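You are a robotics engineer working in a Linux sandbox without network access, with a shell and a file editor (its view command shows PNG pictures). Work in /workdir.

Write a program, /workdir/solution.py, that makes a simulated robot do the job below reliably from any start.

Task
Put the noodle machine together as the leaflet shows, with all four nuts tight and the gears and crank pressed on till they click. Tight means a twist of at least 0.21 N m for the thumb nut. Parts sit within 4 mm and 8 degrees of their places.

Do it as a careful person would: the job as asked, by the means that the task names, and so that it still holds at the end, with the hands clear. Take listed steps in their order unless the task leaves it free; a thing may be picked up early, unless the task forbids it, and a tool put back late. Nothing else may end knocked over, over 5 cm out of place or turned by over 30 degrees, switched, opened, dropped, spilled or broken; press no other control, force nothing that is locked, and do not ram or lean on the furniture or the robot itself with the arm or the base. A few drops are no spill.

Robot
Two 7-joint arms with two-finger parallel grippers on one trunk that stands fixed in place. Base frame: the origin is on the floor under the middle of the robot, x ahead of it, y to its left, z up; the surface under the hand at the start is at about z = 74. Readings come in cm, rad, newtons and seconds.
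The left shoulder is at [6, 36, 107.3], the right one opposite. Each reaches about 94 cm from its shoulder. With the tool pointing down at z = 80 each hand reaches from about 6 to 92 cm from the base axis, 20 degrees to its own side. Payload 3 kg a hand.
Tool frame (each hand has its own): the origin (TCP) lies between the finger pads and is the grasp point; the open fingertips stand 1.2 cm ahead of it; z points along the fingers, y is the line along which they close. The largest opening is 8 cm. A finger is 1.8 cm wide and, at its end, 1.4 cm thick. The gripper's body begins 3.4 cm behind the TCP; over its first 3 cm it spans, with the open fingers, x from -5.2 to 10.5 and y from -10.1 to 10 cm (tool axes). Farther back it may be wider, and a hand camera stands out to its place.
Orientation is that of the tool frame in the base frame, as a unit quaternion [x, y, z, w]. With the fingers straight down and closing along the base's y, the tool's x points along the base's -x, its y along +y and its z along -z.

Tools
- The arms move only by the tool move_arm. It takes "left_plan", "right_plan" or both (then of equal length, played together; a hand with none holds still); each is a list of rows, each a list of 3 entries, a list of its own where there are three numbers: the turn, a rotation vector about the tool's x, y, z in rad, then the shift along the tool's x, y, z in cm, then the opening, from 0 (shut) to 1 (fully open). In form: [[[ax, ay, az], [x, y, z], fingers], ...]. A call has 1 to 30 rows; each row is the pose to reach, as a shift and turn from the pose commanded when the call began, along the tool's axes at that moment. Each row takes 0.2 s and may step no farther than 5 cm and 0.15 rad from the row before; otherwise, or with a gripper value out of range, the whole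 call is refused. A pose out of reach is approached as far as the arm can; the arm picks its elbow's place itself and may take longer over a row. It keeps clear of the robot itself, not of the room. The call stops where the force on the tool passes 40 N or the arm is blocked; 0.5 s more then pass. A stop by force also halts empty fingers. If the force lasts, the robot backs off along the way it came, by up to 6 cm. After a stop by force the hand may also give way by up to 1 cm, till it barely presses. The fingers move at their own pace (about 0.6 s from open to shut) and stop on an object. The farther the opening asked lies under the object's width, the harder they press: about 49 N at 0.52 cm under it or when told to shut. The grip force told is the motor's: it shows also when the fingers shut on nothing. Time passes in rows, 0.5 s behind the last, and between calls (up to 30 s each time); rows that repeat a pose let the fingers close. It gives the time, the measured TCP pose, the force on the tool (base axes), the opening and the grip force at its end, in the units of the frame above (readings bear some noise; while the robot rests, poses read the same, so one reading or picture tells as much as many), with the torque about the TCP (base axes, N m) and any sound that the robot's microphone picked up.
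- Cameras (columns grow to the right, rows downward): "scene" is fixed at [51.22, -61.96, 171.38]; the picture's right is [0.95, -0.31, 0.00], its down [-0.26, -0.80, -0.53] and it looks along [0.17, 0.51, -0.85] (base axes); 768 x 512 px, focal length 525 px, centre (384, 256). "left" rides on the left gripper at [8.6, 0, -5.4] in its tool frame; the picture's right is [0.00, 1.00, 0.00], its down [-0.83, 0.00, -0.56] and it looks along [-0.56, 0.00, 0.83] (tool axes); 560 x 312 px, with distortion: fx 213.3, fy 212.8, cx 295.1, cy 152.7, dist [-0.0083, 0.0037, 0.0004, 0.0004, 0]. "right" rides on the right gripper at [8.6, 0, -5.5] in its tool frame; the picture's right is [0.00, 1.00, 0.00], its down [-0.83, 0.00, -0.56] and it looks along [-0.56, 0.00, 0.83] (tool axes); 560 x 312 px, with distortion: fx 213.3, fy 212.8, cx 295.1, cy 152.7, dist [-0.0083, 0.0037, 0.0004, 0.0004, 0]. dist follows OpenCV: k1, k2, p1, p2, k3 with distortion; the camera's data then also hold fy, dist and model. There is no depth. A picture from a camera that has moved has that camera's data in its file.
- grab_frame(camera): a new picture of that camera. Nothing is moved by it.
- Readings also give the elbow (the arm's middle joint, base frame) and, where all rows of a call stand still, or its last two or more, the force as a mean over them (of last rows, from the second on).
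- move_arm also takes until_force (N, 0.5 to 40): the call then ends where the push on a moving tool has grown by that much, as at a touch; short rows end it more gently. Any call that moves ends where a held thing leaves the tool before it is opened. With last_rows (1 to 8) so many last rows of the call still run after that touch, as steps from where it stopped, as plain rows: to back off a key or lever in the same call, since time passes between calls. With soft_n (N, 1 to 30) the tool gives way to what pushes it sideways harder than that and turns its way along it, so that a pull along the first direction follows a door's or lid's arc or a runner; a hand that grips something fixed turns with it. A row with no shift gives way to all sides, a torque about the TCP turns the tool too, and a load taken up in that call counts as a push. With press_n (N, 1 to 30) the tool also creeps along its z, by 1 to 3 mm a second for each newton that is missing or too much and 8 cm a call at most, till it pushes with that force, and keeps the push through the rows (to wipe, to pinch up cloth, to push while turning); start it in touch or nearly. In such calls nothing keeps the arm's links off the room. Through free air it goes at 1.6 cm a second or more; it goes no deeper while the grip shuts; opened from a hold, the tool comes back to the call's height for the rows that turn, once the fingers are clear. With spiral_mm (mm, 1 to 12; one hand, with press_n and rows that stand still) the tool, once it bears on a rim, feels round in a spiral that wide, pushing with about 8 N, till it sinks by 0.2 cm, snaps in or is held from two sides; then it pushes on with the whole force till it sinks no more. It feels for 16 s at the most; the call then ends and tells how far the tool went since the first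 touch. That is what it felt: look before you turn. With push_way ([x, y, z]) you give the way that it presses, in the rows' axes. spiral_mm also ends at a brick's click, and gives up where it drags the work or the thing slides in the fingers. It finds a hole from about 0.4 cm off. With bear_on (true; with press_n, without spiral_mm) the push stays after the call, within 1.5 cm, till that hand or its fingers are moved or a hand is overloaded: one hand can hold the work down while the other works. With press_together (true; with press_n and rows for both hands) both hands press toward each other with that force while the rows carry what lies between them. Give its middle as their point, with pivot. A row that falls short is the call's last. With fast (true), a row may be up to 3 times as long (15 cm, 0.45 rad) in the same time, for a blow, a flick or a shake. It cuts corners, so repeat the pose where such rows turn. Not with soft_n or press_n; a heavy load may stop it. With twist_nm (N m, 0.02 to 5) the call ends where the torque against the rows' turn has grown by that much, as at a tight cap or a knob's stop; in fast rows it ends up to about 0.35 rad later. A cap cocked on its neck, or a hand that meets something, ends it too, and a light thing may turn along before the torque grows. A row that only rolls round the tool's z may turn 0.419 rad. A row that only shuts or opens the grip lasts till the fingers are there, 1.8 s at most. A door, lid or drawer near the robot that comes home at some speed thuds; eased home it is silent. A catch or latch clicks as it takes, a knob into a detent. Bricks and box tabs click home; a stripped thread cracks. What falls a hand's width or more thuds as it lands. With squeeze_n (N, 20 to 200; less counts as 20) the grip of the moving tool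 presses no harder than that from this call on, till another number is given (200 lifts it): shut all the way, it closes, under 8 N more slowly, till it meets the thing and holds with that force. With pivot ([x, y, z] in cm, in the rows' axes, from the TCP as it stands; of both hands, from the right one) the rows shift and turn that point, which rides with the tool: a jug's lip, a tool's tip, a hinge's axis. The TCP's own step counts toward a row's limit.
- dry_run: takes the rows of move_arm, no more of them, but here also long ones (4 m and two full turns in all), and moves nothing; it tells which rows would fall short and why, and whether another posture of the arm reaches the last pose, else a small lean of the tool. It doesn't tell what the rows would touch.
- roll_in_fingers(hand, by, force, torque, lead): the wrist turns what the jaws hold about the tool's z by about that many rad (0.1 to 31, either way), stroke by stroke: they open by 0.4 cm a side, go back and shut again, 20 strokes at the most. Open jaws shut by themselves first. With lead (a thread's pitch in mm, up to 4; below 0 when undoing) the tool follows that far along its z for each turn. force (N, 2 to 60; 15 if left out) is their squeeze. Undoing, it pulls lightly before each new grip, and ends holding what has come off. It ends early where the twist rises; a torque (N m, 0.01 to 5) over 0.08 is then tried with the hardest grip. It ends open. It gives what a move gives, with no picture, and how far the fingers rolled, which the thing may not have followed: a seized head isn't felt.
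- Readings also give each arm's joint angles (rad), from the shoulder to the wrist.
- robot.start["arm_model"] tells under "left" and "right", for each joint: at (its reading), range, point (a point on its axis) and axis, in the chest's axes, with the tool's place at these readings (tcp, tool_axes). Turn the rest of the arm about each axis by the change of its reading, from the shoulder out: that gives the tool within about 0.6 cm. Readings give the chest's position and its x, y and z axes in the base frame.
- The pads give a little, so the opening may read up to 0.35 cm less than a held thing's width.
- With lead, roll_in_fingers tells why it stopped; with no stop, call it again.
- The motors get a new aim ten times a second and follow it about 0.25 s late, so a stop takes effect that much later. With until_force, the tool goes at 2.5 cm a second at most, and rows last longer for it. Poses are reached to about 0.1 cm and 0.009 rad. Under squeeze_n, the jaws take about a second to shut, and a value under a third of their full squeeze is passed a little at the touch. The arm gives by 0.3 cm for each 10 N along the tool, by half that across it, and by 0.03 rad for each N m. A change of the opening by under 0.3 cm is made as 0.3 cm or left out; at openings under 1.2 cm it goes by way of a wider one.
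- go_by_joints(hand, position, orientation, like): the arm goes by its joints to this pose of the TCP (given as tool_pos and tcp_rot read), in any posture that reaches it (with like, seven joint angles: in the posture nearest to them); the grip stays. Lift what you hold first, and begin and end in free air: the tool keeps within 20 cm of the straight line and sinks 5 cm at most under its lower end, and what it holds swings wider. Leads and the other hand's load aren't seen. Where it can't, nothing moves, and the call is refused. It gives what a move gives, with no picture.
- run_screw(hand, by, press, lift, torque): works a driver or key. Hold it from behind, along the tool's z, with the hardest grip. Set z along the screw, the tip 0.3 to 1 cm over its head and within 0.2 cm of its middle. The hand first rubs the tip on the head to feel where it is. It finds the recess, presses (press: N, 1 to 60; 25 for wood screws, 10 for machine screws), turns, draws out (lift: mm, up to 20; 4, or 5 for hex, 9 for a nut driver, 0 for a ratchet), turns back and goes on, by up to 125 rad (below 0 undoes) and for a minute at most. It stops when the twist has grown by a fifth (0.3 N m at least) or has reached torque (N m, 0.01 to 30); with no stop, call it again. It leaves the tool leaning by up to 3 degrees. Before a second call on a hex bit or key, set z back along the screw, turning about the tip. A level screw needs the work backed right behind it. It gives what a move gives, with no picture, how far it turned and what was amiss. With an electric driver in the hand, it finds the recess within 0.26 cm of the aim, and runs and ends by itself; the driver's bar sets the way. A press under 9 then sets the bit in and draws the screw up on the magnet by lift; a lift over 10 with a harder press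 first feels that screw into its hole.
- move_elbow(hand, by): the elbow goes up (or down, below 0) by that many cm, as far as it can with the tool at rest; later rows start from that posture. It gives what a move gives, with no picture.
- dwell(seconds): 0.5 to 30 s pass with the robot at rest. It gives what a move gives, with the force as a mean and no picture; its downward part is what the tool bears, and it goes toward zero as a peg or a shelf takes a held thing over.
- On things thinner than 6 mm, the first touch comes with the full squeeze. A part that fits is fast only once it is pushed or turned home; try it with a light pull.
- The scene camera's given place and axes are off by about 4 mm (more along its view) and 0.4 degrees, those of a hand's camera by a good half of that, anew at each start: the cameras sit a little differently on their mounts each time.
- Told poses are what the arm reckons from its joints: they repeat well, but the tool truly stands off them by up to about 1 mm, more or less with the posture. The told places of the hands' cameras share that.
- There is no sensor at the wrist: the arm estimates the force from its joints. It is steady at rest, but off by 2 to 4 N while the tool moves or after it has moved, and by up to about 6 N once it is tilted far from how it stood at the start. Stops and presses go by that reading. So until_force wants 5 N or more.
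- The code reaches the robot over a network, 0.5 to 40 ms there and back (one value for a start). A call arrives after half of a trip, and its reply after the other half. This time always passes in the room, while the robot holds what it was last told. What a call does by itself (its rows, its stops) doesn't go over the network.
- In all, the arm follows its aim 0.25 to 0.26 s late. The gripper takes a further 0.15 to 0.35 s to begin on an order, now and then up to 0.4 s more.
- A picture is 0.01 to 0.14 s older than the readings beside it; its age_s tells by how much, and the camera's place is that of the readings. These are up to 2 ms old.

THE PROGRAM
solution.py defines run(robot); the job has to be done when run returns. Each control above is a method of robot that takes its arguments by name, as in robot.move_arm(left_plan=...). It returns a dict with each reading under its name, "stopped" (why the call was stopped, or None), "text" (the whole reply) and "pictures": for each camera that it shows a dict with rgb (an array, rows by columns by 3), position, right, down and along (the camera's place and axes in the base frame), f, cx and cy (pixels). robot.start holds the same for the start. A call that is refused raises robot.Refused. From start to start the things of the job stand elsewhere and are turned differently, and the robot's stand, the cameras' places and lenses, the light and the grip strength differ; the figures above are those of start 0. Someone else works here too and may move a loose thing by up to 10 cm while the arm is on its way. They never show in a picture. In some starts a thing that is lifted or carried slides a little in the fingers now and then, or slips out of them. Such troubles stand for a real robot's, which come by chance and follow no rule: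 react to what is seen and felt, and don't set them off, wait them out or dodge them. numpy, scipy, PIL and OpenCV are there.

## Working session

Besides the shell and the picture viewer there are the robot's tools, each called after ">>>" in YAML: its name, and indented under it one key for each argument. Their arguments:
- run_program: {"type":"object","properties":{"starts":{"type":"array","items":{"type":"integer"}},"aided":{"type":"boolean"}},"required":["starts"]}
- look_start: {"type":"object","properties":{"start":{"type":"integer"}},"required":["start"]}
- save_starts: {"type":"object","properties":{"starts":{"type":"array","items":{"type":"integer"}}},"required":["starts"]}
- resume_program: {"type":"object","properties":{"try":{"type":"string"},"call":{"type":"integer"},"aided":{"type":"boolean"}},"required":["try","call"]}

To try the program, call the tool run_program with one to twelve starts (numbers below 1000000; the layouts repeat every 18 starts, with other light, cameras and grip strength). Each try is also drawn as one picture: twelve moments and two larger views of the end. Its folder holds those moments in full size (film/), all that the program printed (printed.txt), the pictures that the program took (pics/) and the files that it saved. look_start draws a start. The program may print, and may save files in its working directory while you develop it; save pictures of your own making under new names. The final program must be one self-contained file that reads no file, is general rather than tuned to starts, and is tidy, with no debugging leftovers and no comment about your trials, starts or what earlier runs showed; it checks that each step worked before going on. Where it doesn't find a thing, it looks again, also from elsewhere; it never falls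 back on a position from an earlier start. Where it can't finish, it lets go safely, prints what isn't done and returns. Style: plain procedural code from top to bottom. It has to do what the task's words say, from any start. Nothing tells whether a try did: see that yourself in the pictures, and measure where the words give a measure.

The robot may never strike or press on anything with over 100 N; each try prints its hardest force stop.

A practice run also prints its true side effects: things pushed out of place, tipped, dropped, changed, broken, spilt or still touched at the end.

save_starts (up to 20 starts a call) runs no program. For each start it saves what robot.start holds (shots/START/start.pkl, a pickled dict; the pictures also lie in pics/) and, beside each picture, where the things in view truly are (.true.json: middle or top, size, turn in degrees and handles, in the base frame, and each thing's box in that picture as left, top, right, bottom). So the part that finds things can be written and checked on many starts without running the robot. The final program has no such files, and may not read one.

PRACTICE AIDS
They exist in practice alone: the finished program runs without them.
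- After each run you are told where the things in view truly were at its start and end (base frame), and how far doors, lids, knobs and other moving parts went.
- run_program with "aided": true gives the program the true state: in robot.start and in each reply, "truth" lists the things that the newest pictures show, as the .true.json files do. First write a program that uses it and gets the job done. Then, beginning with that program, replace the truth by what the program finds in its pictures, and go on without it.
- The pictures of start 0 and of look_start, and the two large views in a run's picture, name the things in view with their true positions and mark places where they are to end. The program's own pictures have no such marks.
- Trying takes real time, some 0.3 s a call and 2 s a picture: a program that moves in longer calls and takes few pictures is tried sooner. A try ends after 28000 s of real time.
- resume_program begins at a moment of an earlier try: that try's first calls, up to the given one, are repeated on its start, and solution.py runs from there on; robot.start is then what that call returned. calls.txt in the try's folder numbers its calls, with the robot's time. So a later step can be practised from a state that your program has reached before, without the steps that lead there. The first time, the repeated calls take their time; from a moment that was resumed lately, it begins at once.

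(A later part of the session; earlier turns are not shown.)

View /workdir/pics/a.png

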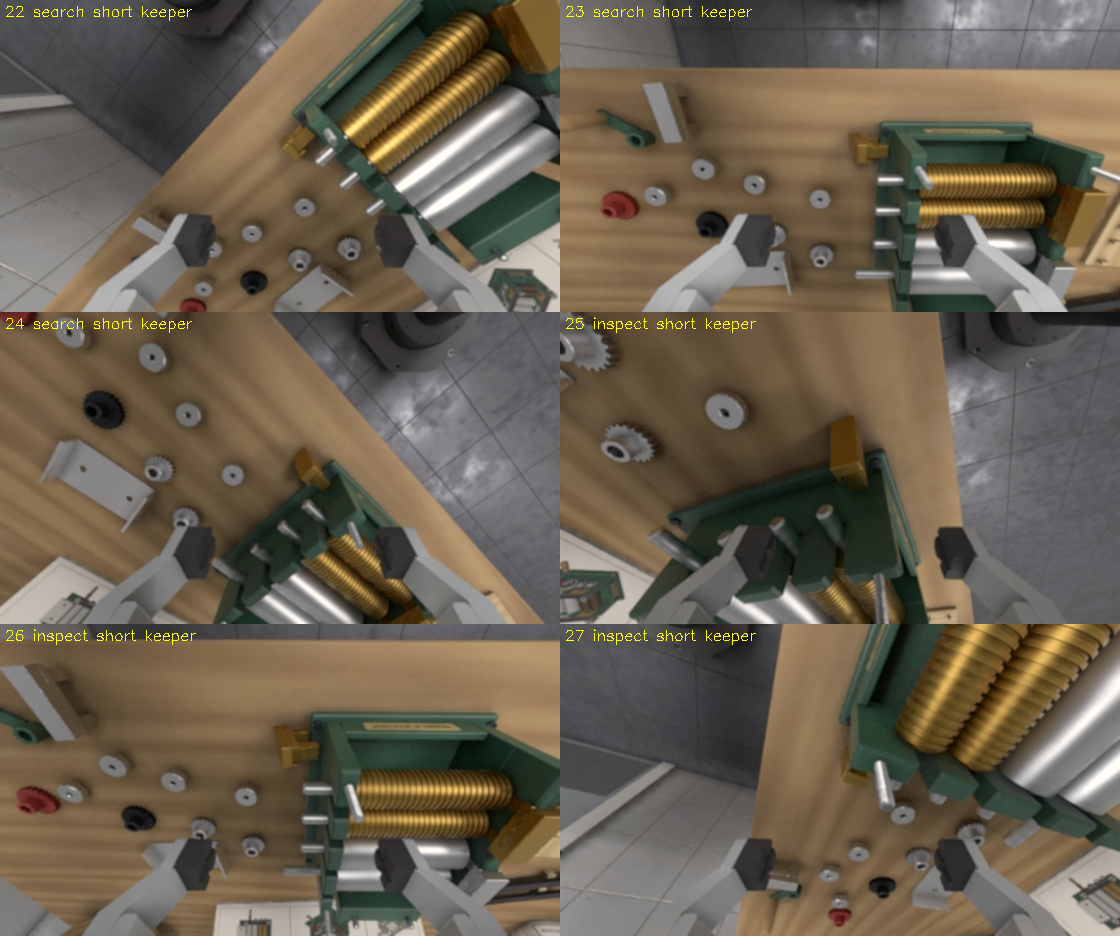

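```bash
cd /workdir; ls dev dev/src; wc -l dev/src/*
```

```text
dev:
P005.pkl
Pall_cam.pkl
Pall_tool.pkl
build.sh
det.pkl
dimfit.py
e1.py
e2.py
e3.py
e4.py
e5.py
ed.py
f_all.py
f_all2.py
f_frame.py
f_parts.py
fitdim.py
geo.py
hook.py
kin.py
lay0.pkl
lay1.pkl
leaf.py
leaf2.py
lg.sh
lib0.py
lib1.py
m1.py
m12.py
m2.py
m3.py
m4.py
m5.py
m6.py
m7.py
ma.txt
mb.txt
mock.py
mock_before.txt
o1.txt
o2.txt
ot.py
pv.py
ra.txt
rb.txt
sol.py
sol2.py
src
src_026
src_029
t1.py
t10.py
t11.py
t12.py
t13.py
t14.py
t15.py
t16.py
t17.py
t18.py
t19.py
t2.py
t20.py
t21.py
t22.py
t23.py
t24.py
t25.py
t26.py
t27.py
t3.py
t30.py
t31.py
t32.py
t33.py
t34.py
t35.py
t36.py
t37.py
t4.py
t5.py
t6.py
t7.py
t8.py
t9.py
u1.py
u2.py
u3.py
u4.py
u5.py
u6.py
u7.py
vw.py

dev/src:
10_geometry.py
20_models.py
30_vision.py
40_planning.py
50_moving.py
60_finding.py
70_job.py
  184 dev/src/10_geometry.py
  220 dev/src/20_models.py
  333 dev/src/30_vision.py
  344 dev/src/40_planning.py
  179 dev/src/50_moving.py
  138 dev/src/60_finding.py
  340 dev/src/70_job.py
 1738 total
```

```bash
cd /workdir/dev; cat src/10_geometry* src/20_models*
```

```text
"""Put the noodle machine together.

Every part is modelled as a few boxes and rods. The hand cameras find the parts by colour and
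fit the models to their edges. Each part is then picked, measured in the fingers, felt into its
seat and looked at again. Lengths are in cm and angles in degrees; poses are 4 x 4 matrices.
"""
import re
from collections import Counter
from itertools import chain, islice

import cv2
import numpy as np
from scipy.ndimage import maximum_filter1d
from scipy.spatial.transform import Rotation


# ------------------------------------------------------------------ poses

def pose(position=(0, 0, 0), rotation=np.eye(3)):
    T = np.eye(4)
    T[:3, :3], T[:3, 3] = rotation, position
    return T


def shift(x=0, y=0, z=0):
    return pose((x, y, z))


def spin(axis, degrees):
    return pose(rotation=Rotation.from_euler(axis, degrees, degrees=True).as_matrix())


def nudge(step):
    """The pose for a shift and a rotation vector in rad, given as six numbers."""
    return pose(step[:3], Rotation.from_rotvec(step[3:]).as_matrix())


def rotvec(T):
    return Rotation.from_matrix(T[:3, :3]).as_rotvec()


def inverse(T):
    return pose(-T[:3, :3].T @ T[:3, 3], T[:3, :3].T)


def apply(T, points):
    return np.asarray(points, float) @ T[:3, :3].T + T[:3, 3]


def unit(v):
    return v / np.maximum(np.linalg.norm(v, axis=-1, keepdims=True), 1e-9)


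def apart(A, B):
    """Distance and angle between two poses."""
    return np.linalg.norm(A[:3, 3] - B[:3, 3]), np.degrees(np.linalg.norm(rotvec(inverse(A) @ B)))


def lattice(*axes):
    return np.stack(np.meshgrid(*axes, indexing='ij'), -1).reshape(-1, len(axes))


# ------------------------------------------------------------------ solids
# A solid is a row of 16 numbers: centre, rotation, half sizes, and 1 for a rod along its z.

def box(x, y, z):
    low, high = np.sort([x, y, z], axis=1).T
    return np.r_[(low + high) / 2, np.eye(3).ravel(), (high - low) / 2, 0]


def rod(radius, z, x=0, y=0):
    return np.r_[x, y, np.mean(z), np.eye(3).ravel(), radius, radius, np.ptp(z) / 2, 1]


def span(half, middle=0):
    return middle - half, middle + half


def moved(T, solids):
    solids = np.array(solids, ndmin=2)
    solids[:, :3] = apply(T, solids[:, :3])
    solids[:, 3:12] = (T[:3, :3] @ solids[:, 3:12].reshape(-1, 3, 3)).reshape(-1, 9)
    return solids


def place_of(solid):
    return pose(solid[:3], solid[3:12].reshape(3, 3))


def seen_from(solids, points):
    """The points in the own axes of each solid."""
    return (points[None] - solids[:, None, :3]) @ solids[:, 3:12].reshape(-1, 3, 3)


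def distance(solids, points):
    """Signed distance of each point from the nearest solid."""
    local = seen_from(solids, points)
    out = np.abs(local) - solids[:, None, 12:15]
    rods = solids[:, 15] > 0
    out[rods, :, 0] = np.hypot(local[rods, :, 0], local[rods, :, 1]) - solids[rods, 12:13]
    out[rods, :, 1] = -99
    return (np.linalg.norm(np.maximum(out, 0), axis=2) + np.minimum(out.max(2), 0)).min(0)


def hidden(solids, eye, points, grow):
    """Which points the solids, grown by a margin, hide from the eye."""
    start = seen_from(solids, eye[None])
    ray = seen_from(solids, points) - start + 1e-9
    half = solids[:, None, 12:15] + grow
    a, b = (-half - start) / ray, (half - start) / ray
    near, far = np.minimum(a, b).max(2), np.maximum(a, b).min(2)
    rods = solids[:, 15] > 0
    start, ray = start[rods, :, :2], ray[rods, :, :2]
    A, B = (ray * ray).sum(2), (ray * start).sum(2)
    root = np.sqrt(np.maximum(B * B - A * ((start * start).sum(2) - half[rods, :, 0] ** 2), 0))
    near[rods] = np.maximum(near[rods], (-B - root) / A)
    far[rods] = np.minimum(far[rods], (-B + root) / A)
    return ((near < far) & (near < 1) & (far > 0)).any(0)


def skin(solids, spacing):
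    """Points all over the surface of the solids."""
    points = []
    for solid in solids:
        p = lattice(*[np.linspace(-1, 1, int(2 * half / spacing) + 2) for half in solid[12:15]])
        p = p[np.abs(p).max(1) == 1]
        if solid[15]:
            p[:, :2] = unit(p[:, :2]) * np.abs(p[:, :2]).max(1, keepdims=True)
        points.append(apply(place_of(solid), p * solid[12:15]))
    points = np.vstack(points)
    return points[distance(solids, points) > -0.01]


# ------------------------------------------------------------------ edges
# An edge sample is a row of 6 numbers: a point and the direction of the edge there.

def line(start, end, spacing=0.3):
    start, end = np.array(start, float), np.array(end, float)
    count = max(1, int(np.linalg.norm(end - start) / spacing))
    steps = np.arange(1, count + 1)[:, None] / (count + 1)
    return np.c_[start + steps * (end - start), np.tile(unit(end - start), (count, 1))]


def ring(radius, z, x=0, y=0):
    angles = np.linspace(0, 2 * np.pi, int(8 + 14 * radius), endpoint=False)
    c, s = np.cos(angles), np.sin(angles)
    return np.c_[x + radius * c, y + radius * s, z + 0 * c, -s, c, 0 * c]


def moved_edges(T, edges):
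    return np.c_[apply(T, edges[:, :3]), edges[:, 3:] @ T[:3, :3].T]


def sharp_edges(solids):
    """The edges of the solids that stand free of the other solids."""
    found = []
    for index, solid in enumerate(solids):
        half = solid[12:15]
        if solid[15]:
            edges = [ring(half[0], z) for z in span(half[2])]
        else:
            corners = lattice(*[(-1, 1)] * 3)
            edges = [line(a * half, b * half) for a in corners for b in corners
                     if (a != b).sum() == 1 and a.sum() < b.sum()]
        edges = moved_edges(place_of(solid), np.vstack(edges))
        if len(solids) > 1:
            edges = edges[distance(np.delete(solids, index, 0), edges[:, :3]) > 0.03]
        found.append(edges)
    return np.vstack(found)


def outline(model, eye):
    """The edges of a model, with the flanks of its rods as they show from the eye."""
    edges = [model['edges']]
    for solid in model['rods']:
        radius, half = solid[12], solid[14]
        x, y, _ = apply(inverse(place_of(solid)), eye)
        for side in (-1, 1):
            angle = np.arctan2(y, x) + side * np.arccos(radius / max(np.hypot(x, y), radius))
            at = radius * np.cos(angle), radius * np.sin(angle)
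            edges.append(moved_edges(place_of(solid), line((*at, -half), (*at, half))))
    return np.vstack(edges)


# ------------------------------------------------------------------ the things

SIDES = (-1, 1)
DOWN = spin('y', 180)                    # the tool points down, its camera toward the robot
SLOTS = (-6.67, -2.96, 1.59, 6.19)       # along the frame, from the front
WALL, STUD = 7.49, 9.31                  # the studs stand at (+-STUD, +-WALL) of the frame
LYING = spin('x', 90)                    # a roller's z, its long end, points to the right
ROUND = [spin('z', angle) for angle in range(0, 360, 15)]
TWO_WAYS = [np.eye(4), spin('z', 180)]


def resting(surface, tip):
    """The pose of a part that stands on the origin, tipped in a given way."""
    points = apply(tip, surface)
    return pose(-np.r_[points.mean(0)[:2], points[:, 2].min()]) @ tip


def make_model(colour, solids, grasps, pinches=(), holes=(), plain=(), turns=(np.eye(4),),
               tips=(np.eye(4),), raised=0):
    """A part. Its plain solids show neither its colour nor sharp edges, and its turns leave it the
    same. Its tips are the ways in which it can lie on the table; it is laid out in the first of
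    them, raised on a rest or not. Its grasps seat it, its pinches serve when it has fallen."""
    coloured = np.array(solids)
    solids = np.vstack([coloured, *plain])
    surface = skin(solids, 0.45)
    rests = [resting(surface, tip) for tip in tips]
    return dict(colour=colour, coloured=coloured, solids=solids, skin=surface, turns=turns,
                edges=np.vstack([sharp_edges(coloured), *holes]), rods=coloured[coloured[:, 15] > 0],
                upright=rests[0], rests=[shift(z=raised) @ rests[0]] * (raised > 0) + rests,
                grasps=sorted(grasps, key=lambda grasp: grasp['cost']),
                pinches=sorted(pinches, key=lambda grasp: grasp['cost']))


def make_grasp(point, width, yaw=0, lean=0, cost=0, seats=True):
    """The tool's pose on a part. A positive lean lowers the camera's side of the hand.
    A grasp that does not seat the part serves only to shift it on the table."""
    return dict(tool=pose(point) @ spin('z', yaw) @ spin('y', -lean) @ DOWN, width=width,
                cost=cost + abs(lean) / 30, seats=seats)


def make_pinches(point, width, turn=np.eye(4)):
    """Grasps from all round the line through a point that runs along the y of a turn."""
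    return [dict(tool=pose(point) @ turn @ spin('y', angle) @ way @ shift(z=-back), width=width,
                 cost=1 + back, seats=False)
            for angle in range(0, 360, 15) for way in TWO_WAYS for back in (0, 0.45, 0.85)]


def frame_model():
    """The frame's corners are chamfered, so only the edges that show true are listed."""
    ends = [-10.68] + [x + side * 0.65 for x in SLOTS for side in SIDES] + [10.68]
    solids = [box((-11.57, 15.0), span(9.83), (0, 0.5)), box((11.02, 14.3), span(5.45), (0, 9.74)),
              box((-10.8, -9.8), span(6.9), (0, 4))]
    lines = [((x, -y, z), (x, y, z)) for x, y, z in
             ((-11.57, 9.8, 0.5), (15.0, 9.8, 0.5), (11.02, 5.45, 9.74), (14.3, 5.45, 9.74))]
    rods = []
    for side in SIDES:
        wall = span(0.68, side * WALL)
        solids.append(box(span(10.68), wall, (0, 6.89)))
        rods += [rod(0.294, (11.1, 13.6), x, side * WALL) for x in span(STUD)]
        rods.append(rod(0.383, (9.74, 11.05), 12.6, side * 3.5))
        solids += [rod(0.294, (10.9, 14), x, side * WALL) for x in span(STUD)]
        solids.append(rod(0.383, (9.74, 11.25), 12.6, side * 3.5))
        lines += [((-11, side * 9.83, 0.5), (14.5, side * 9.83, 0.5)),
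                  ((11.02, side * 5.45, 9.74), (14.3, side * 5.45, 9.74))]
        lines += [((x, side * 8.17, 1.5), (x, side * 8.17, 6.89)) for x in span(10.68)]
        lines += [((x - 0.65, y, 6.89), (x + 0.65, y, 6.89)) for x in SLOTS for y in wall]
        lines += [((x, y, 6.89), (x, y, 10.65)) for x in ends for y in wall]
        for a, b in zip(ends[::2], ends[1::2]):
            solids.append(box((a, b), wall, (6.8, 10.9)))
            lines += [((a + 0.25, y, 10.9), (b - 0.25, y, 10.9)) for y in span(0.57, side * WALL)]
    edges = [line(start, end, 0.45) for start, end in lines]
    edges += [ring(0.385, 11.25, 12.6, y) for y in span(3.5)]
    return dict(colour='green', solids=np.array(solids), edges=np.vstack(edges), rods=rods,
                skin=skin(np.array(solids), 0.5))


def roller_model(colour, radius, long_end, cradle):
    solids = [rod(radius, span(6.52)), rod(0.585, (-8.68, -6.52)), rod(0.585, (6.52, long_end))]
    grasps = [make_grasp((0, -y * np.sign(yaw), 0.4), 2 * radius, yaw, cost=y + (yaw > 0))
              for yaw in (-90, 90) for y in (0, 0.5, 1)]
    for grasp in grasps:
        grasp['tool'] = inverse(LYING) @ grasp['tool']
    return make_model(colour, solids, grasps, turns=[spin('z', a) for a in range(-35, 36, 5)],
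                      tips=[LYING], raised=cradle - radius)


def keeper_model(colour, half, legs):
    solids = [box(span(half), span(1.02), (2.08, 3.68))]
    solids += [box(span(0.59, x), span(0.61), (0, 2.08)) for x in span(legs)]
    leans = (0, 10, -10, 20, -20, 30, -30, -40)
    grasps = [make_grasp((x, 0, 3.25 + 0.008 * abs(lean)), 2.04, 0, lean, cost=abs(x) / 2)
              for x in (0, -1.4, 1.4) for lean in leans]
    grasps += [make_grasp((0, 0, 3.1), 2 * half, 90, lean, cost=1, seats=False) for lean in leans]
    pinches = make_pinches((0, 0, 2.88), 2 * half, spin('z', 90)) + make_pinches((1.4, 0, 2.88), 2.04)
    pinches += make_pinches((legs, 0, 1.84), 3.68, LYING)
    return make_model(colour, solids, grasps, pinches, turns=TWO_WAYS,
                      tips=[np.eye(4), LYING, spin('x', 180), spin('y', 90)])


def strap_model():
    grasps = [make_grasp((x, 0, height + 0.012 * abs(lean)), 1.8, 0, lean, cost=height - 1)
              for x in span(0.67) for height in (1.0, 1.3) for lean in (0, 8, -8)]
    pinches = [pinch for x in span(5) for pinch in make_pinches((x, 0, 0.4), 0.8, LYING)]
    return make_model('black', [box(span(10.57), span(0.9), (0, 0.8))], grasps, pinches, turns=TWO_WAYS,
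                      holes=[ring(0.38, 0.8, x) for x in span(STUD)], tips=[np.eye(4), LYING], raised=1.2)


def nut_model():
    grasps = [make_grasp((0, 0, 1.7), 2.8, 0, lean, cost=abs(lean) / 3) for lean in (0, -3, 3)]
    grasps += [make_grasp((0, 0, 1.7 + 0.004 * abs(lean)), 2.8, 0, lean, seats=False)
               for lean in (10, -10, 20, -20, -30, -40)]
    return make_model('grey', [rod(1.41, (0.6, 1.6)), rod(0.71, (0, 0.6))], grasps,
                      make_pinches((0, 0, 1.1), 2.8), holes=[ring(0.34, 1.6), ring(0.34, 0)],
                      turns=ROUND, tips=[spin('x', tip) for tip in (0, 41, 90, 180)])


def hub_grasps(height, yaws=(0,)):
    """Leaning grasps keep the wrist off the table once the hub's axis lies level."""
    return [make_grasp((0, 0, height + 0.01 * abs(lean)), 2.1, yaw, lean, abs(yaw) / 60, lean > 0)
            for yaw in yaws for lean in (0, 10, 15, 20, 25, 30, -10, -20, -30, -40)]


def gear_model(colour, radius):
    askew = 180 - np.degrees(np.arctan2(1.38, radius - 0.95))
    return make_model(colour, [rod(1.03, (0.8, 2.18)), rod(radius, (0, 0.8))], hub_grasps(2.2),
                      make_pinches((0, 0, 0.4), 2 * radius + 0.1), holes=[ring(0.63, 2.18), ring(0.63, 0)],
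                      turns=ROUND, tips=[spin('x', tip) for tip in (0, 90, askew, 180)])


def crank_model():
    pinches = make_pinches((5.1, 0, 4), 1.84, spin('z', 90)) + make_pinches((2.7, 0, 0.25), 0.5, LYING)
    return make_model('green', [rod(1.08, (0, 1.68)), box((0, 5.8), span(0.8), (0, 0.5))],
                      hub_grasps(1.8, (0, 15, -15, 30, -30)), pinches, holes=[ring(0.64, 1.68), ring(0.64, 0)],
                      plain=[rod(0.92, (0.5, 6.2), 5.1)], tips=[spin('x', tip) for tip in (0, 90, -90)])


def chute_model():
    solids = [box(span(3.6), span(5.62), (0, 0.35))]
    solids += [box(span(3.6), span(0.19, y), (0, 2.38)) for y in span(5.81)]
    grasps = [make_grasp((x, -5.81, 2.3), 0.38, yaw, lean, cost=abs(x) / 2) for x in (0, -1, 1)
              for yaw in (0, 180) for lean in (0, 8, -8, 16, -16, 24, -24, -32, -40)]
    return make_model('grey', solids, grasps, make_pinches((0, 0, 0.18), 7.2, spin('z', 90)), turns=TWO_WAYS,
                      holes=[ring(0.46, z, 0, y) for y in span(3.5) for z in (0, 0.35)],
                      tips=[np.eye(4), spin('x', 180)])


FRAME = frame_model()
MODELS = {
    'drive roller': roller_model('grey', 2.19, 12.75, 3.0),
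    'smooth roller': roller_model('grey', 2.19, 10.5, 3.0),
    'grooved roller': roller_model('gold', 1.77, 10.5, 2.6),
    'short keeper': keeper_model('gold', 2.85, 1.857),
    'long keeper': keeper_model('grey', 3.27, 2.316),
    'strap': strap_model(),
    'nut': nut_model(),
    'red gear': gear_model('red', 2.3),
    'black gear': gear_model('black', 2.3),
    'small gear': gear_model('grey', 1.75),
    'crank': crank_model(),
    'chute': chute_model(),
}


def axle(slot, out=0):
    return shift(SLOTS[slot], 0, 7.5) @ LYING @ shift(z=out)


# The leaflet's steps: the part, its seat in the frame and the way out of it to free air.
UP, RIGHT = np.array([0, 0, 1.0]), np.array([0, -1.0, 0])
STEPS = (
    [(kind, axle(slot), 4.0 * UP) for kind, slot in (
        ('drive roller', 3), ('smooth roller', 2), ('grooved roller', 1), ('grooved roller', 0))] +
    [(kind, shift(x, y, 8.17), 2.7 * UP) for y in (WALL, -WALL)
     for kind, x in (('short keeper', np.mean(SLOTS[:2])), ('long keeper', np.mean(SLOTS[2:])))] +
    [('strap', shift(0, y, 11.85), 2.15 * UP) for y in span(WALL)] +
    [('nut', shift(x, y, 12.65), 1.35 * UP) for y in (WALL, -WALL) for x in (STUD, -STUD)] +
    [('red gear', axle(3, 8.25), 4.65 * RIGHT), ('black gear', axle(2, 8.25), 2.45 * RIGHT),
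     ('small gear', axle(1, 8.25), 2.45 * RIGHT), ('small gear', axle(0, 8.25), 2.45 * RIGHT),
     ('crank', axle(3, 10.7) @ spin('z', -90), 2.2 * RIGHT),
     ('chute', shift(12.6, 0, 9.95), 1.3 * UP)])


# ------------------------------------------------------------------ the robot's hand

PLAY = 1.0              # the fingers open this much wider than a part to take it
RELEASE = 0.5           # and this much to let it go in its seat
SHOULDERS = {'left': np.array([6, 36, 107.3]), 'right': np.array([6, -36, 107.3])}
LENS = pose(rotation=np.array([[0, -0.8271, -0.5621], [1, 0, 0], [0, -0.5621, 0.8271]]))
CAMERAS = {'left': shift(8.585, 0, -5.5) @ LENS, 'right': shift(8.565, 0, -5.4) @ LENS}
HAND = np.array([
    box(span(2.1), span(10.1), (-10.8, -3.4)), box((-5.2, 0), span(1.8), (-8.1, -4.5)),
    box((7.6, 11.4), span(1.3), (-8.3, -5)), box((0, 8.3), span(1), (-10, -7)),
    rod(3.2, (-10.8, -7)), rod(4.6, (-16, -10.8)), rod(6, (-28, -16)),
    box((0, 7), (-7, 0), (-15, -11.3))])


def fingers(opening):
    one = [box(span(0.9), (0, 1.4), (-0.7, 1.2)), box(span(0.9), (0.9, 2.7), (-3.4, -2.2)),
           *moved(shift(0, 1.4, 0) @ spin('x', 32), box(span(0.9), (-1.0, 0), (-2.7, 0)))]
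    return np.vstack([moved(turn @ shift(y=opening / 2), one) for turn in TWO_WAYS])


def whole_hand(width):
    """The hand with the room that its fingers need to take a thing of that width."""
    return np.vstack([HAND, fingers(width), fingers(width + PLAY)])


def finger_model():
    """The edges that the hand's camera sees on the wide open fingers."""
    ends = [((0.9, 4.2, 0.964), (0.9, 5.3, 0.964)), ((0.9, 4.92, -0.59), (0.9, 4.92, 0.96)),
            ((0.9, 5.411, -0.49), (0.9, 5.411, 0.96)), ((-0.748, 4.05, -0.586), (-0.748, 4.75, -0.586)),
            ((-0.9, 4.767, -0.586), (0.9, 4.767, -0.586)), ((0.9, 5.348, -0.3), (0.9, 6.199, -1.5)),
            ((-0.9, 4.658, -0.3), (-0.9, 5.271, -1.5))]
    edges = np.vstack([line(start, end, 0.17) for start, end in ends])
    return dict(edges=np.vstack([edges, edges * [1, -1, 1, 1, -1, 1]]), rods=[])


FINGERS = finger_model()
```

```bash
cd /workdir/dev; cat src/30_vision*
```

```text
# ------------------------------------------------------------------ pictures

# Colours, balanced on the white fingers: log(red / green), log(green / blue), and how far off.
COLOURS = {'grey': (0, 0, 0.2), 'black': (0, -0.04, 0.22), 'gold': (0.29, 0.85, 0.27),
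           'green': (-0.42, 0.25, 0.32), 'red': (1.1, 0.2, 0.55)}


def sample(image, uv):
    flat = np.reshape(uv, (-1, 2)).astype(np.float32)
    padded = np.vstack([flat, np.zeros((1024 - len(flat) % 1024, 2), np.float32)])
    values = cv2.remap(image, padded.reshape(-1, 1024, 2), None, cv2.INTER_LINEAR)
    return values.reshape(len(padded), -1)[:len(flat)].reshape(uv.shape[:-1] + image.shape[2:])


def project(picture, points):
    """Pixels of points given in the camera's axes, and whether they lie in the picture."""
    depth = np.maximum(points[:, 2], 0.5)
    x, y = points[:, 0] / depth, points[:, 1] / depth
    k1, k2, p1, p2 = picture['dist'][:4]
    r2 = np.minimum(x * x + y * y, 4)
    k = 1 + k1 * r2 + k2 * r2 * r2
    uv = np.c_[x * k + 2 * p1 * x * y + p2 * (r2 + 2 * x * x),
               y * k + 2 * p2 * x * y + p1 * (r2 + 2 * y * y)] * picture['focal'] + picture['centre']
    size = np.array(picture['image'].shape[1::-1])
    return uv, (depth > 3) & (uv > 4).all(1) & (uv < size - 5).all(1)


def camera(picture):
    return picture['tool'] @ picture['lens']['mount']


def make_picture(shot, position, opening, lens):
    """The camera's axes are told more finely than the tool's, so they give the tool's turn.
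    The lens holds the camera's mount and its white, which its first picture sets."""
    axes = Rotation.from_matrix(np.c_[shot['right'], shot['down'], shot['along']]).as_matrix()
    picture = dict(tool=pose(position, axes @ LENS[:3, :3].T), lens=lens, opening=opening,
                   image=shot['rgb'].astype(np.float32), dist=shot['dist'],
                   focal=0.9965 * np.array([shot['f'], shot['fy']]),
                   centre=np.array([shot['cx'], shot['cy']]) - 0.5)
    if 'white' not in lens:
        spots = [(0.9, side * (opening / 2 + 1.5 + 0.1 * k), -1.2 - 0.2 * k)
                 for side in SIDES for k in range(5)]
        uv, _ = project(picture, apply(inverse(lens['mount']), spots))
        lens['white'] = np.median(sample(cv2.blur(picture['image'], (3, 3)), uv), 0)
    picture['image'] *= 170 / lens['white']
    return picture


def colour_map(picture, colour):
    """From 0 to 1, how much each pixel has that colour."""
    if colour not in picture:
        level = np.log((cv2.GaussianBlur(picture['image'], (0, 0), 0.7) + 4) / 174)
        u, v, reach = COLOURS[colour]
        off = np.hypot(level[..., 0] - level[..., 1] - u, level[..., 1] - level[..., 2] - v)
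        share = np.clip(2.5 - 2.5 * off / reach, 0, 1)
        dark = np.clip(-4 * (level.max(2) + 1), 0, 1)
        picture[colour] = share * {'black': dark, 'grey': 1 - dark}.get(colour, 1)
    return picture[colour]


# ------------------------------------------------------------------ fitting models to edges

def find_steps(image, uv, tangents, reach):
    """Across each edge sample: the offset in pixels of the likeliest colour step, and its height."""
    normals = tangents[:, ::-1] * [-1, 1]
    across = np.arange(-reach - 1.5, reach + 1.6, 0.5)
    grid = (uv[:, None, None] + across[:, None, None] * normals[:, None, None]
            + np.array([[-1.2], [0], [1.2]]) * tangents[:, None, None])
    cut = sample(image, grid).mean(2)
    step = np.linalg.norm(cut[:, 4:] + cut[:, 3:-1] - cut[:, 1:-3] - cut[:, :-4], axis=2) / 2
    before, peak, after, across = step[:, :-2], step[:, 1:-1], step[:, 2:], across[3:-3]
    peak = np.where((peak >= before) & (peak >= after), peak, 0)
    best = np.arange(len(uv)), (np.sqrt(peak) * np.exp(-0.8 * (across / reach) ** 2)).argmax(1)
    bend = np.minimum(before[best] - 2 * peak[best] + after[best], -1e-3)
    offsets = across[best[1]] + np.clip(0.25 * (before[best] - after[best]) / bend, -0.25, 0.25)
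    return normals, offsets, peak[best]


def match(picture, model, T, reach, blockers):
    """Compare the visible edges of a model at T with a picture. For each sample: its point, the
    gradient of its pixel across the edge, the offset seen there and a weight."""
    eye = camera(picture)
    edges = moved_edges(T, outline(model, apply(inverse(T), eye[:3, 3])))
    seen = moved_edges(inverse(eye), edges)
    uv, visible = project(picture, seen[:, :3])
    tangents = (project(picture, seen[:, :3] + 0.01 * seen[:, 3:])[0] - uv) * 100
    visible &= np.linalg.norm(tangents, axis=1) > 2
    if 'solids' in model:
        blockers = np.vstack([moved(picture['tool'], fingers(picture['opening'])), *blockers])
        for solids, grow in ((moved(T, model['solids']), -0.03), (blockers, 0.06)):
            visible[visible] = ~hidden(solids, eye[:3, 3], edges[visible, :3], grow)
    if not visible.any():
        return np.zeros((0, 8))
    seen = seen[visible, :3]
    normals, offsets, heights = find_steps(picture['image'], uv[visible], unit(tangents[visible]), reach)
    gradients = np.c_[normals, -(normals * seen[:, :2]).sum(1) / seen[:, 2]] / seen[:, 2:]
    return np.c_[edges[visible, :3], picture['focal'][0] * gradients @ eye[:3, :3].T,
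                 offsets, np.clip((heights - 5) / 15, 0, 1)]


def leverage(matches, axes):
    """How the matched edges move in the picture as the model is nudged in the given axes."""
    gradients = matches[:, 3:6] @ axes[:3, :3]
    return np.c_[gradients, np.cross(apply(inverse(axes), matches[:, :3]), gradients)]


def solve(levers, matches, reach, total, spread):
    """One robust least squares step; the total so far is held to zero within its spread."""
    stiffness, step = 1 / np.square(spread), 0 * total
    offsets, weights = matches[:, 6], matches[:, 7]
    for _ in range(5):
        trust = weights / (1 + ((offsets - levers @ step) / (0.3 * reach)) ** 2)
        step = np.linalg.solve(levers.T @ (levers * trust[:, None]) + np.diag(stiffness),
                               levers.T @ (trust * offsets) - stiffness * total)
    return step


def support(matches):
    """The share of the edge samples that the pictures bear out."""
    return np.mean(matches[:, 7] * np.exp(-(matches[:, 6] / 1.1) ** 2)) if len(matches) else 0.0


def fit(model, T, pictures, spread, blockers=(), axes=None, reaches=(6, 4, 3, 2, 2)):
    """Refine the pose of a model. The spread tells how far it may be off along and about the
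    axes. Returns the pose and the share of its visible edges that the pictures bear out."""
    axes = pose(T[:3, 3]) if axes is None else axes
    start, total = inverse(axes) @ T, np.zeros(6)
    spread = np.r_[spread[:3], np.radians(spread[3:])] / 3
    for reach in reaches:
        matches = np.vstack([match(picture, model, T, reach, blockers) for picture in pictures])
        if len(matches) < 15:
            return T, 0.0
        total += solve(leverage(matches, axes @ nudge(total)), matches, reach, total, spread)
        T = axes @ nudge(total) @ start
    return T, support(matches)


# ------------------------------------------------------------------ searching

CELL = 0.4


def plan_view(model, rest):
    """Points on the coloured top of a resting model, and points just beside it."""
    low, high = np.percentile(apply(rest, model['skin']), (0, 100), axis=0)
    axes = [np.arange(a, b, 0.3) for a, b in zip(low - (1.2, 1.2, 0), high + (1.3, 1.3, 0.1))]
    points = lattice(*axes).reshape(-1, len(axes[2]), 3)
    gaps = distance(moved(rest, model['solids']), points.reshape(-1, 3)).reshape(len(points), -1)
    nearest = gaps <= np.maximum(gaps.min(1, keepdims=True) + 0.01, 0)
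    tops = points[np.arange(len(points)), (nearest * points[..., 2]).argmax(1)]
    on_top = tops[distance(moved(rest, model['coloured']), tops) <= 0]
    beside = tops[(gaps.min(1) > 0.45) & (gaps.min(1) < 0.9)]
    return [p[np.linspace(0, len(p) - 1, 70).astype(int)] for p in (on_top, beside)]


def free_of(picture, solids):
    """1 where the solids leave the picture free."""
    free = np.ones(picture['image'].shape[:2], np.float32)
    for solid in solids:
        uv, _ = project(picture, apply(inverse(camera(picture)), skin(solid[None], 1)))
        cv2.fillConvexPoly(free, cv2.convexHull(uv.astype(np.int32)), 0)
    return cv2.erode(free, np.ones((5, 5)))


def colour_share(pictures, colour, points):
    """For each point, the mean share of a colour in the pictures that show it."""
    total, views = np.zeros(len(points)), np.full(len(points), 0.05)
    for picture in pictures:
        if 'open' not in picture:
            picture['open'] = free_of(picture, moved(picture['tool'], fingers(picture['opening'])))
        uv, visible = project(picture, apply(inverse(camera(picture)), points))
        visible &= sample(picture['open'], uv) > 0.9
        total += visible * sample(colour_map(picture, colour), uv)
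        views += visible
    return total / views


def guesses(model, rests, pictures, area, table, blockers, count, alike=180):
    """The likeliest resting poses of a model in an area (x0, y0, x1, y1), going by colour alone.
    Two guesses at one place are turned against each other by more than the angle alike."""
    margin = int(np.abs(model['skin']).max() / CELL) + 8
    size = np.ceil(np.subtract(area[2:], area[:2]) / CELL).astype(int)
    corner = np.array([area[0] - CELL * margin, area[1] - CELL * margin, table])
    counts = (*(size + 2 * margin), 17)
    volume = colour_share(pictures, model['colour'], corner + CELL * lattice(*map(np.arange, counts)))
    volume = volume.reshape(counts).astype(np.float32)
    poses, scores = [], []
    for rest in rests:
        on_top, beside = plan_view(model, rest)
        repeats = len(model['turns']) if abs(rest[2, 2]) > 0.99 else 1
        for yaw in np.arange(0, 360 / repeats, 180 / margin if repeats < 3 else 360):
            score = np.zeros(size, np.float32)
            for points, weight in ((on_top, 1), (beside, -0.7)):
                cells = np.round(apply(spin('z', yaw), points) / CELL + (margin, margin, 0))
                for i, j, k in cells.astype(int):
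                    score += weight / len(points) * volume[i:i + size[0], j:j + size[1], min(k, 16)]
            poses.append(spin('z', yaw) @ rest)
            scores.append(score)
    scores, turns, found = np.array(scores), np.array(poses)[:, :3, :3], []
    blockers = np.vstack(blockers)
    while len(found) < count and scores.max() > 0.25:
        which, i, j = np.unravel_index(scores.argmax(), scores.shape)
        T = shift(area[0] + CELL * i, area[1] + CELL * j, table) @ poses[which]
        points = apply(T, model['skin'][::len(model['skin']) // 30])
        if any(hidden(blockers, camera(picture)[:3, 3], points, 0.3).mean() < 0.5 for picture in pictures):
            found.append((T, scores[which, i, j]))
        like = (turns * turns[which]).sum((1, 2)) > 0.999 + 2 * np.cos(np.radians(alike))
        scores[like, max(i - 5, 0):i + 6, max(j - 5, 0):j + 6] = 0
    return found


def best_place(pictures, colour, points, weights, around, reach, step, yaws):
    """The place and yaw near a pose where the weighted points gather most of a colour."""
    offsets, found = np.arange(-reach, reach + 0.1, step), []
    places = around[:3, 3] + lattice(offsets, offsets, [0])
    for yaw in yaws:
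        turned = spin('z', yaw) @ pose(rotation=around[:3, :3])
        shares = colour_share(pictures, colour, (places[:, None] + apply(turned, points)).reshape(-1, 3))
        scores = shares.reshape(len(places), -1) @ weights
        found.append((scores.max(), pose(places[scores.argmax()]) @ turned))
    return max(found, key=lambda entry: entry[0])[1]


def guess_frame(pictures, around):
    """Where the frame roughly stands: first by its green patch, then by the rim of that patch."""
    inside = lattice(np.arange(-10, 15, 3), np.arange(-9, 10, 3), [0.5])
    outside = np.vstack([lattice(np.arange(-10, 15, 3), span(11), [0]),
                         lattice(span(14.5, 1.7), np.arange(-9, 10, 3), [0])])
    weights = np.r_[np.full(len(inside), 1 / len(inside)), np.full(len(outside), -1 / len(outside))]
    T = best_place(pictures, 'green', np.vstack([inside, outside]), weights, around,
                   24, 1.5, np.arange(-30, 31, 7.5))
    for picture in pictures:
        green = cv2.GaussianBlur(colour_map(picture, 'green'), (0, 0), 1.5)
        picture['rim'] = np.hypot(*np.gradient(green))
    edges = FRAME['edges'][::4, :3]
    for reach, step, yaws in ((4, 0.5, np.arange(-12, 13, 3)), (0.6, 0.15, np.arange(-3, 4))):
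        T = best_place(pictures, 'rim', edges, np.ones(len(edges)), T, reach, step, yaws)
    return T


def calibrate(pictures, frame):
    """Fit a camera's mount to the edges of its own fingers and, together with the pose of the
    frame, to the edges of the frame. Returns that pose and how well the pictures bear it out."""
    lens, total = pictures[0]['lens'], np.zeros(12)
    spread = np.r_[0.25, 0.25, 0.25, np.radians([0.26] * 3), 1, 1, 0.3, 0.001, 0.001, 0.05]
    still = dict(pictures[0], image=np.mean([picture['image'] for picture in pictures], 0))
    for reach in (4, 3, 3, 2, 2, 1.5, 1.5):
        T = frame @ nudge(total[6:])
        matches = [match(still, FINGERS, still['tool'], reach, ()) * ([1] * 7 + [3])]
        levers = [np.c_[-leverage(matches[0], camera(still)), np.zeros((len(matches[0]), 6))]]
        for picture in pictures:
            matches.append(match(picture, FRAME, T, reach, ()))
            levers.append(np.c_[-leverage(matches[-1], camera(picture)), leverage(matches[-1], T)])
        step = solve(np.vstack(levers), np.vstack(matches), reach, total, spread)
        lens['mount'], total = lens['mount'] @ nudge(step[:6]), total + step
    return frame @ nudge(total[6:]), support(np.vstack(matches[1:]))


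def find_mount(pictures):
    """A first estimate of a camera's mount, from its fingers in the mean of its pictures."""
    still = dict(pictures[0], image=np.mean([picture['image'] for picture in pictures], 0))
    fits = [fit(FINGERS, still['tool'] @ pose(offset), [still], (1, 1, 1, 0.3, 0.3, 0.3),
                axes=camera(still)) for offset in lattice(*[(-0.3, 0, 0.3)] * 3)]
    return inverse(max(fits, key=lambda entry: entry[1])[0]) @ camera(still)


def has_roller_ends(model, T, pictures):
    """From 0 to 1, whether a roller's body and axle end where the model's do."""
    low, high = model['skin'][:, 2].min(), model['skin'][:, 2].max()
    heights = (low + 0.6, high - 0.6, low - 0.9, high + 1.0)
    grey = colour_share(pictures, 'grey', apply(T, [(0, 0, z) for z in heights]))
    crest = apply(T, [(0, 0, z) for z in (-6.1, -5.7, -5.3, 5.3, 5.7, 6.1)]) + 0.9 * model['solids'][0, 12] * UP
    body = colour_share(pictures, model['colour'], crest).reshape(2, 3).mean(1)
    return min(1, 0.3 + grey[:2].min()) * (1 - 0.7 * grey[2:].max()) * min(1, 0.4 + body.min())


def fit_about(model, T, pictures, spread, blockers, offsets, axes=None):
    """Fit a model; if the pictures bear that out poorly, also try from poses round about."""
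    best = fit(model, T, pictures, spread, blockers, axes)
    axes = pose(T[:3, 3]) if axes is None else axes
    for offset in offsets if best[1] < 0.66 else ():
        other = fit(model, axes @ offset @ inverse(axes) @ T, pictures, spread, blockers, axes)
        if other[1] > best[1] + 0.03:
            best = other
    return best


AROUND = [spin('z', angle) @ shift(0.7) @ spin('z', -angle) for angle in range(0, 360, 60)]


RESTING = (1.5, 1.5, 0.06, 0.5, 0.5, 20)      # how far a guess at a part may be off
LEANING = (1.5, 1.5, 1.0, 12, 12, 20)         # and how far if it may lean on something


def sightings(kind, pictures, area, table, blockers, count):
    """Poses at which parts of a kind seem to be laid out in an area, each with its merit."""
    model, found = MODELS[kind], []
    likely = guesses(model, model['rests'][:1], pictures, area, table, blockers, 2 * count + 3)
    for T, score in likely:
        offsets = AROUND if score > 0.88 * likely[:count][-1][1] else ()
        T, merit = fit_about(model, T, pictures, RESTING, blockers, offsets)
        found.append((merit, kind, T))
        if 'roller' in kind:
            flips = [T @ shift(z=along) @ spin('y', 180) for along in (0, model['skin'][:, 2].max() - 8.68)]
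            fits = [(T, merit)] + [fit(model, flip, pictures, RESTING, blockers) for flip in flips]
            found[-1:] = [(merit * has_roller_ends(model, T, pictures), kind, T) for T, merit in fits]
    return found


def identify(kind, pictures, area, table, blockers):
    """Poses at which a part seems to lie in a small area, each with its merit. It may lie
    whichever way up or, if nothing else fits well, lean on something."""
    model = MODELS[kind]
    fits = [fit(model, T, pictures, RESTING, blockers)
            for T, _ in guesses(model, model['rests'], pictures, area, table, blockers, 24, 25)]
    if all(merit < 0.6 for _, merit in fits):
        slants = [resting(model['skin'], spin(axis, angle) @ model['upright'])
                  for axis in ('x' if model['turns'] is ROUND else 'xy') for angle in (-20, 20, 45, 70, 110, 135, 160)]
        fits += [(T, merit - 0.05) for T, merit in (
            fit(model, T, pictures, LEANING, blockers)
            for T, _ in guesses(model, slants, pictures, area, table, blockers, 40, 25))]
    for T, _ in sorted(fits, key=lambda entry: -entry[1])[:4]:
        T, merit = fit_about(model, T, pictures, LEANING, blockers, AROUND)
        fits.append((T, merit - 0.05))
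    return [(merit * (has_roller_ends(model, T, pictures) if 'roller' in kind else 1), kind, T)
            for T, merit in fits]


def overlap(model, T, other, other_T):
    gaps = distance(moved(other_T, other['solids']), apply(T, model['skin'][::3]))
    return gaps.min() < -0.35 or np.mean(gaps < 0.1) > 0.5
```

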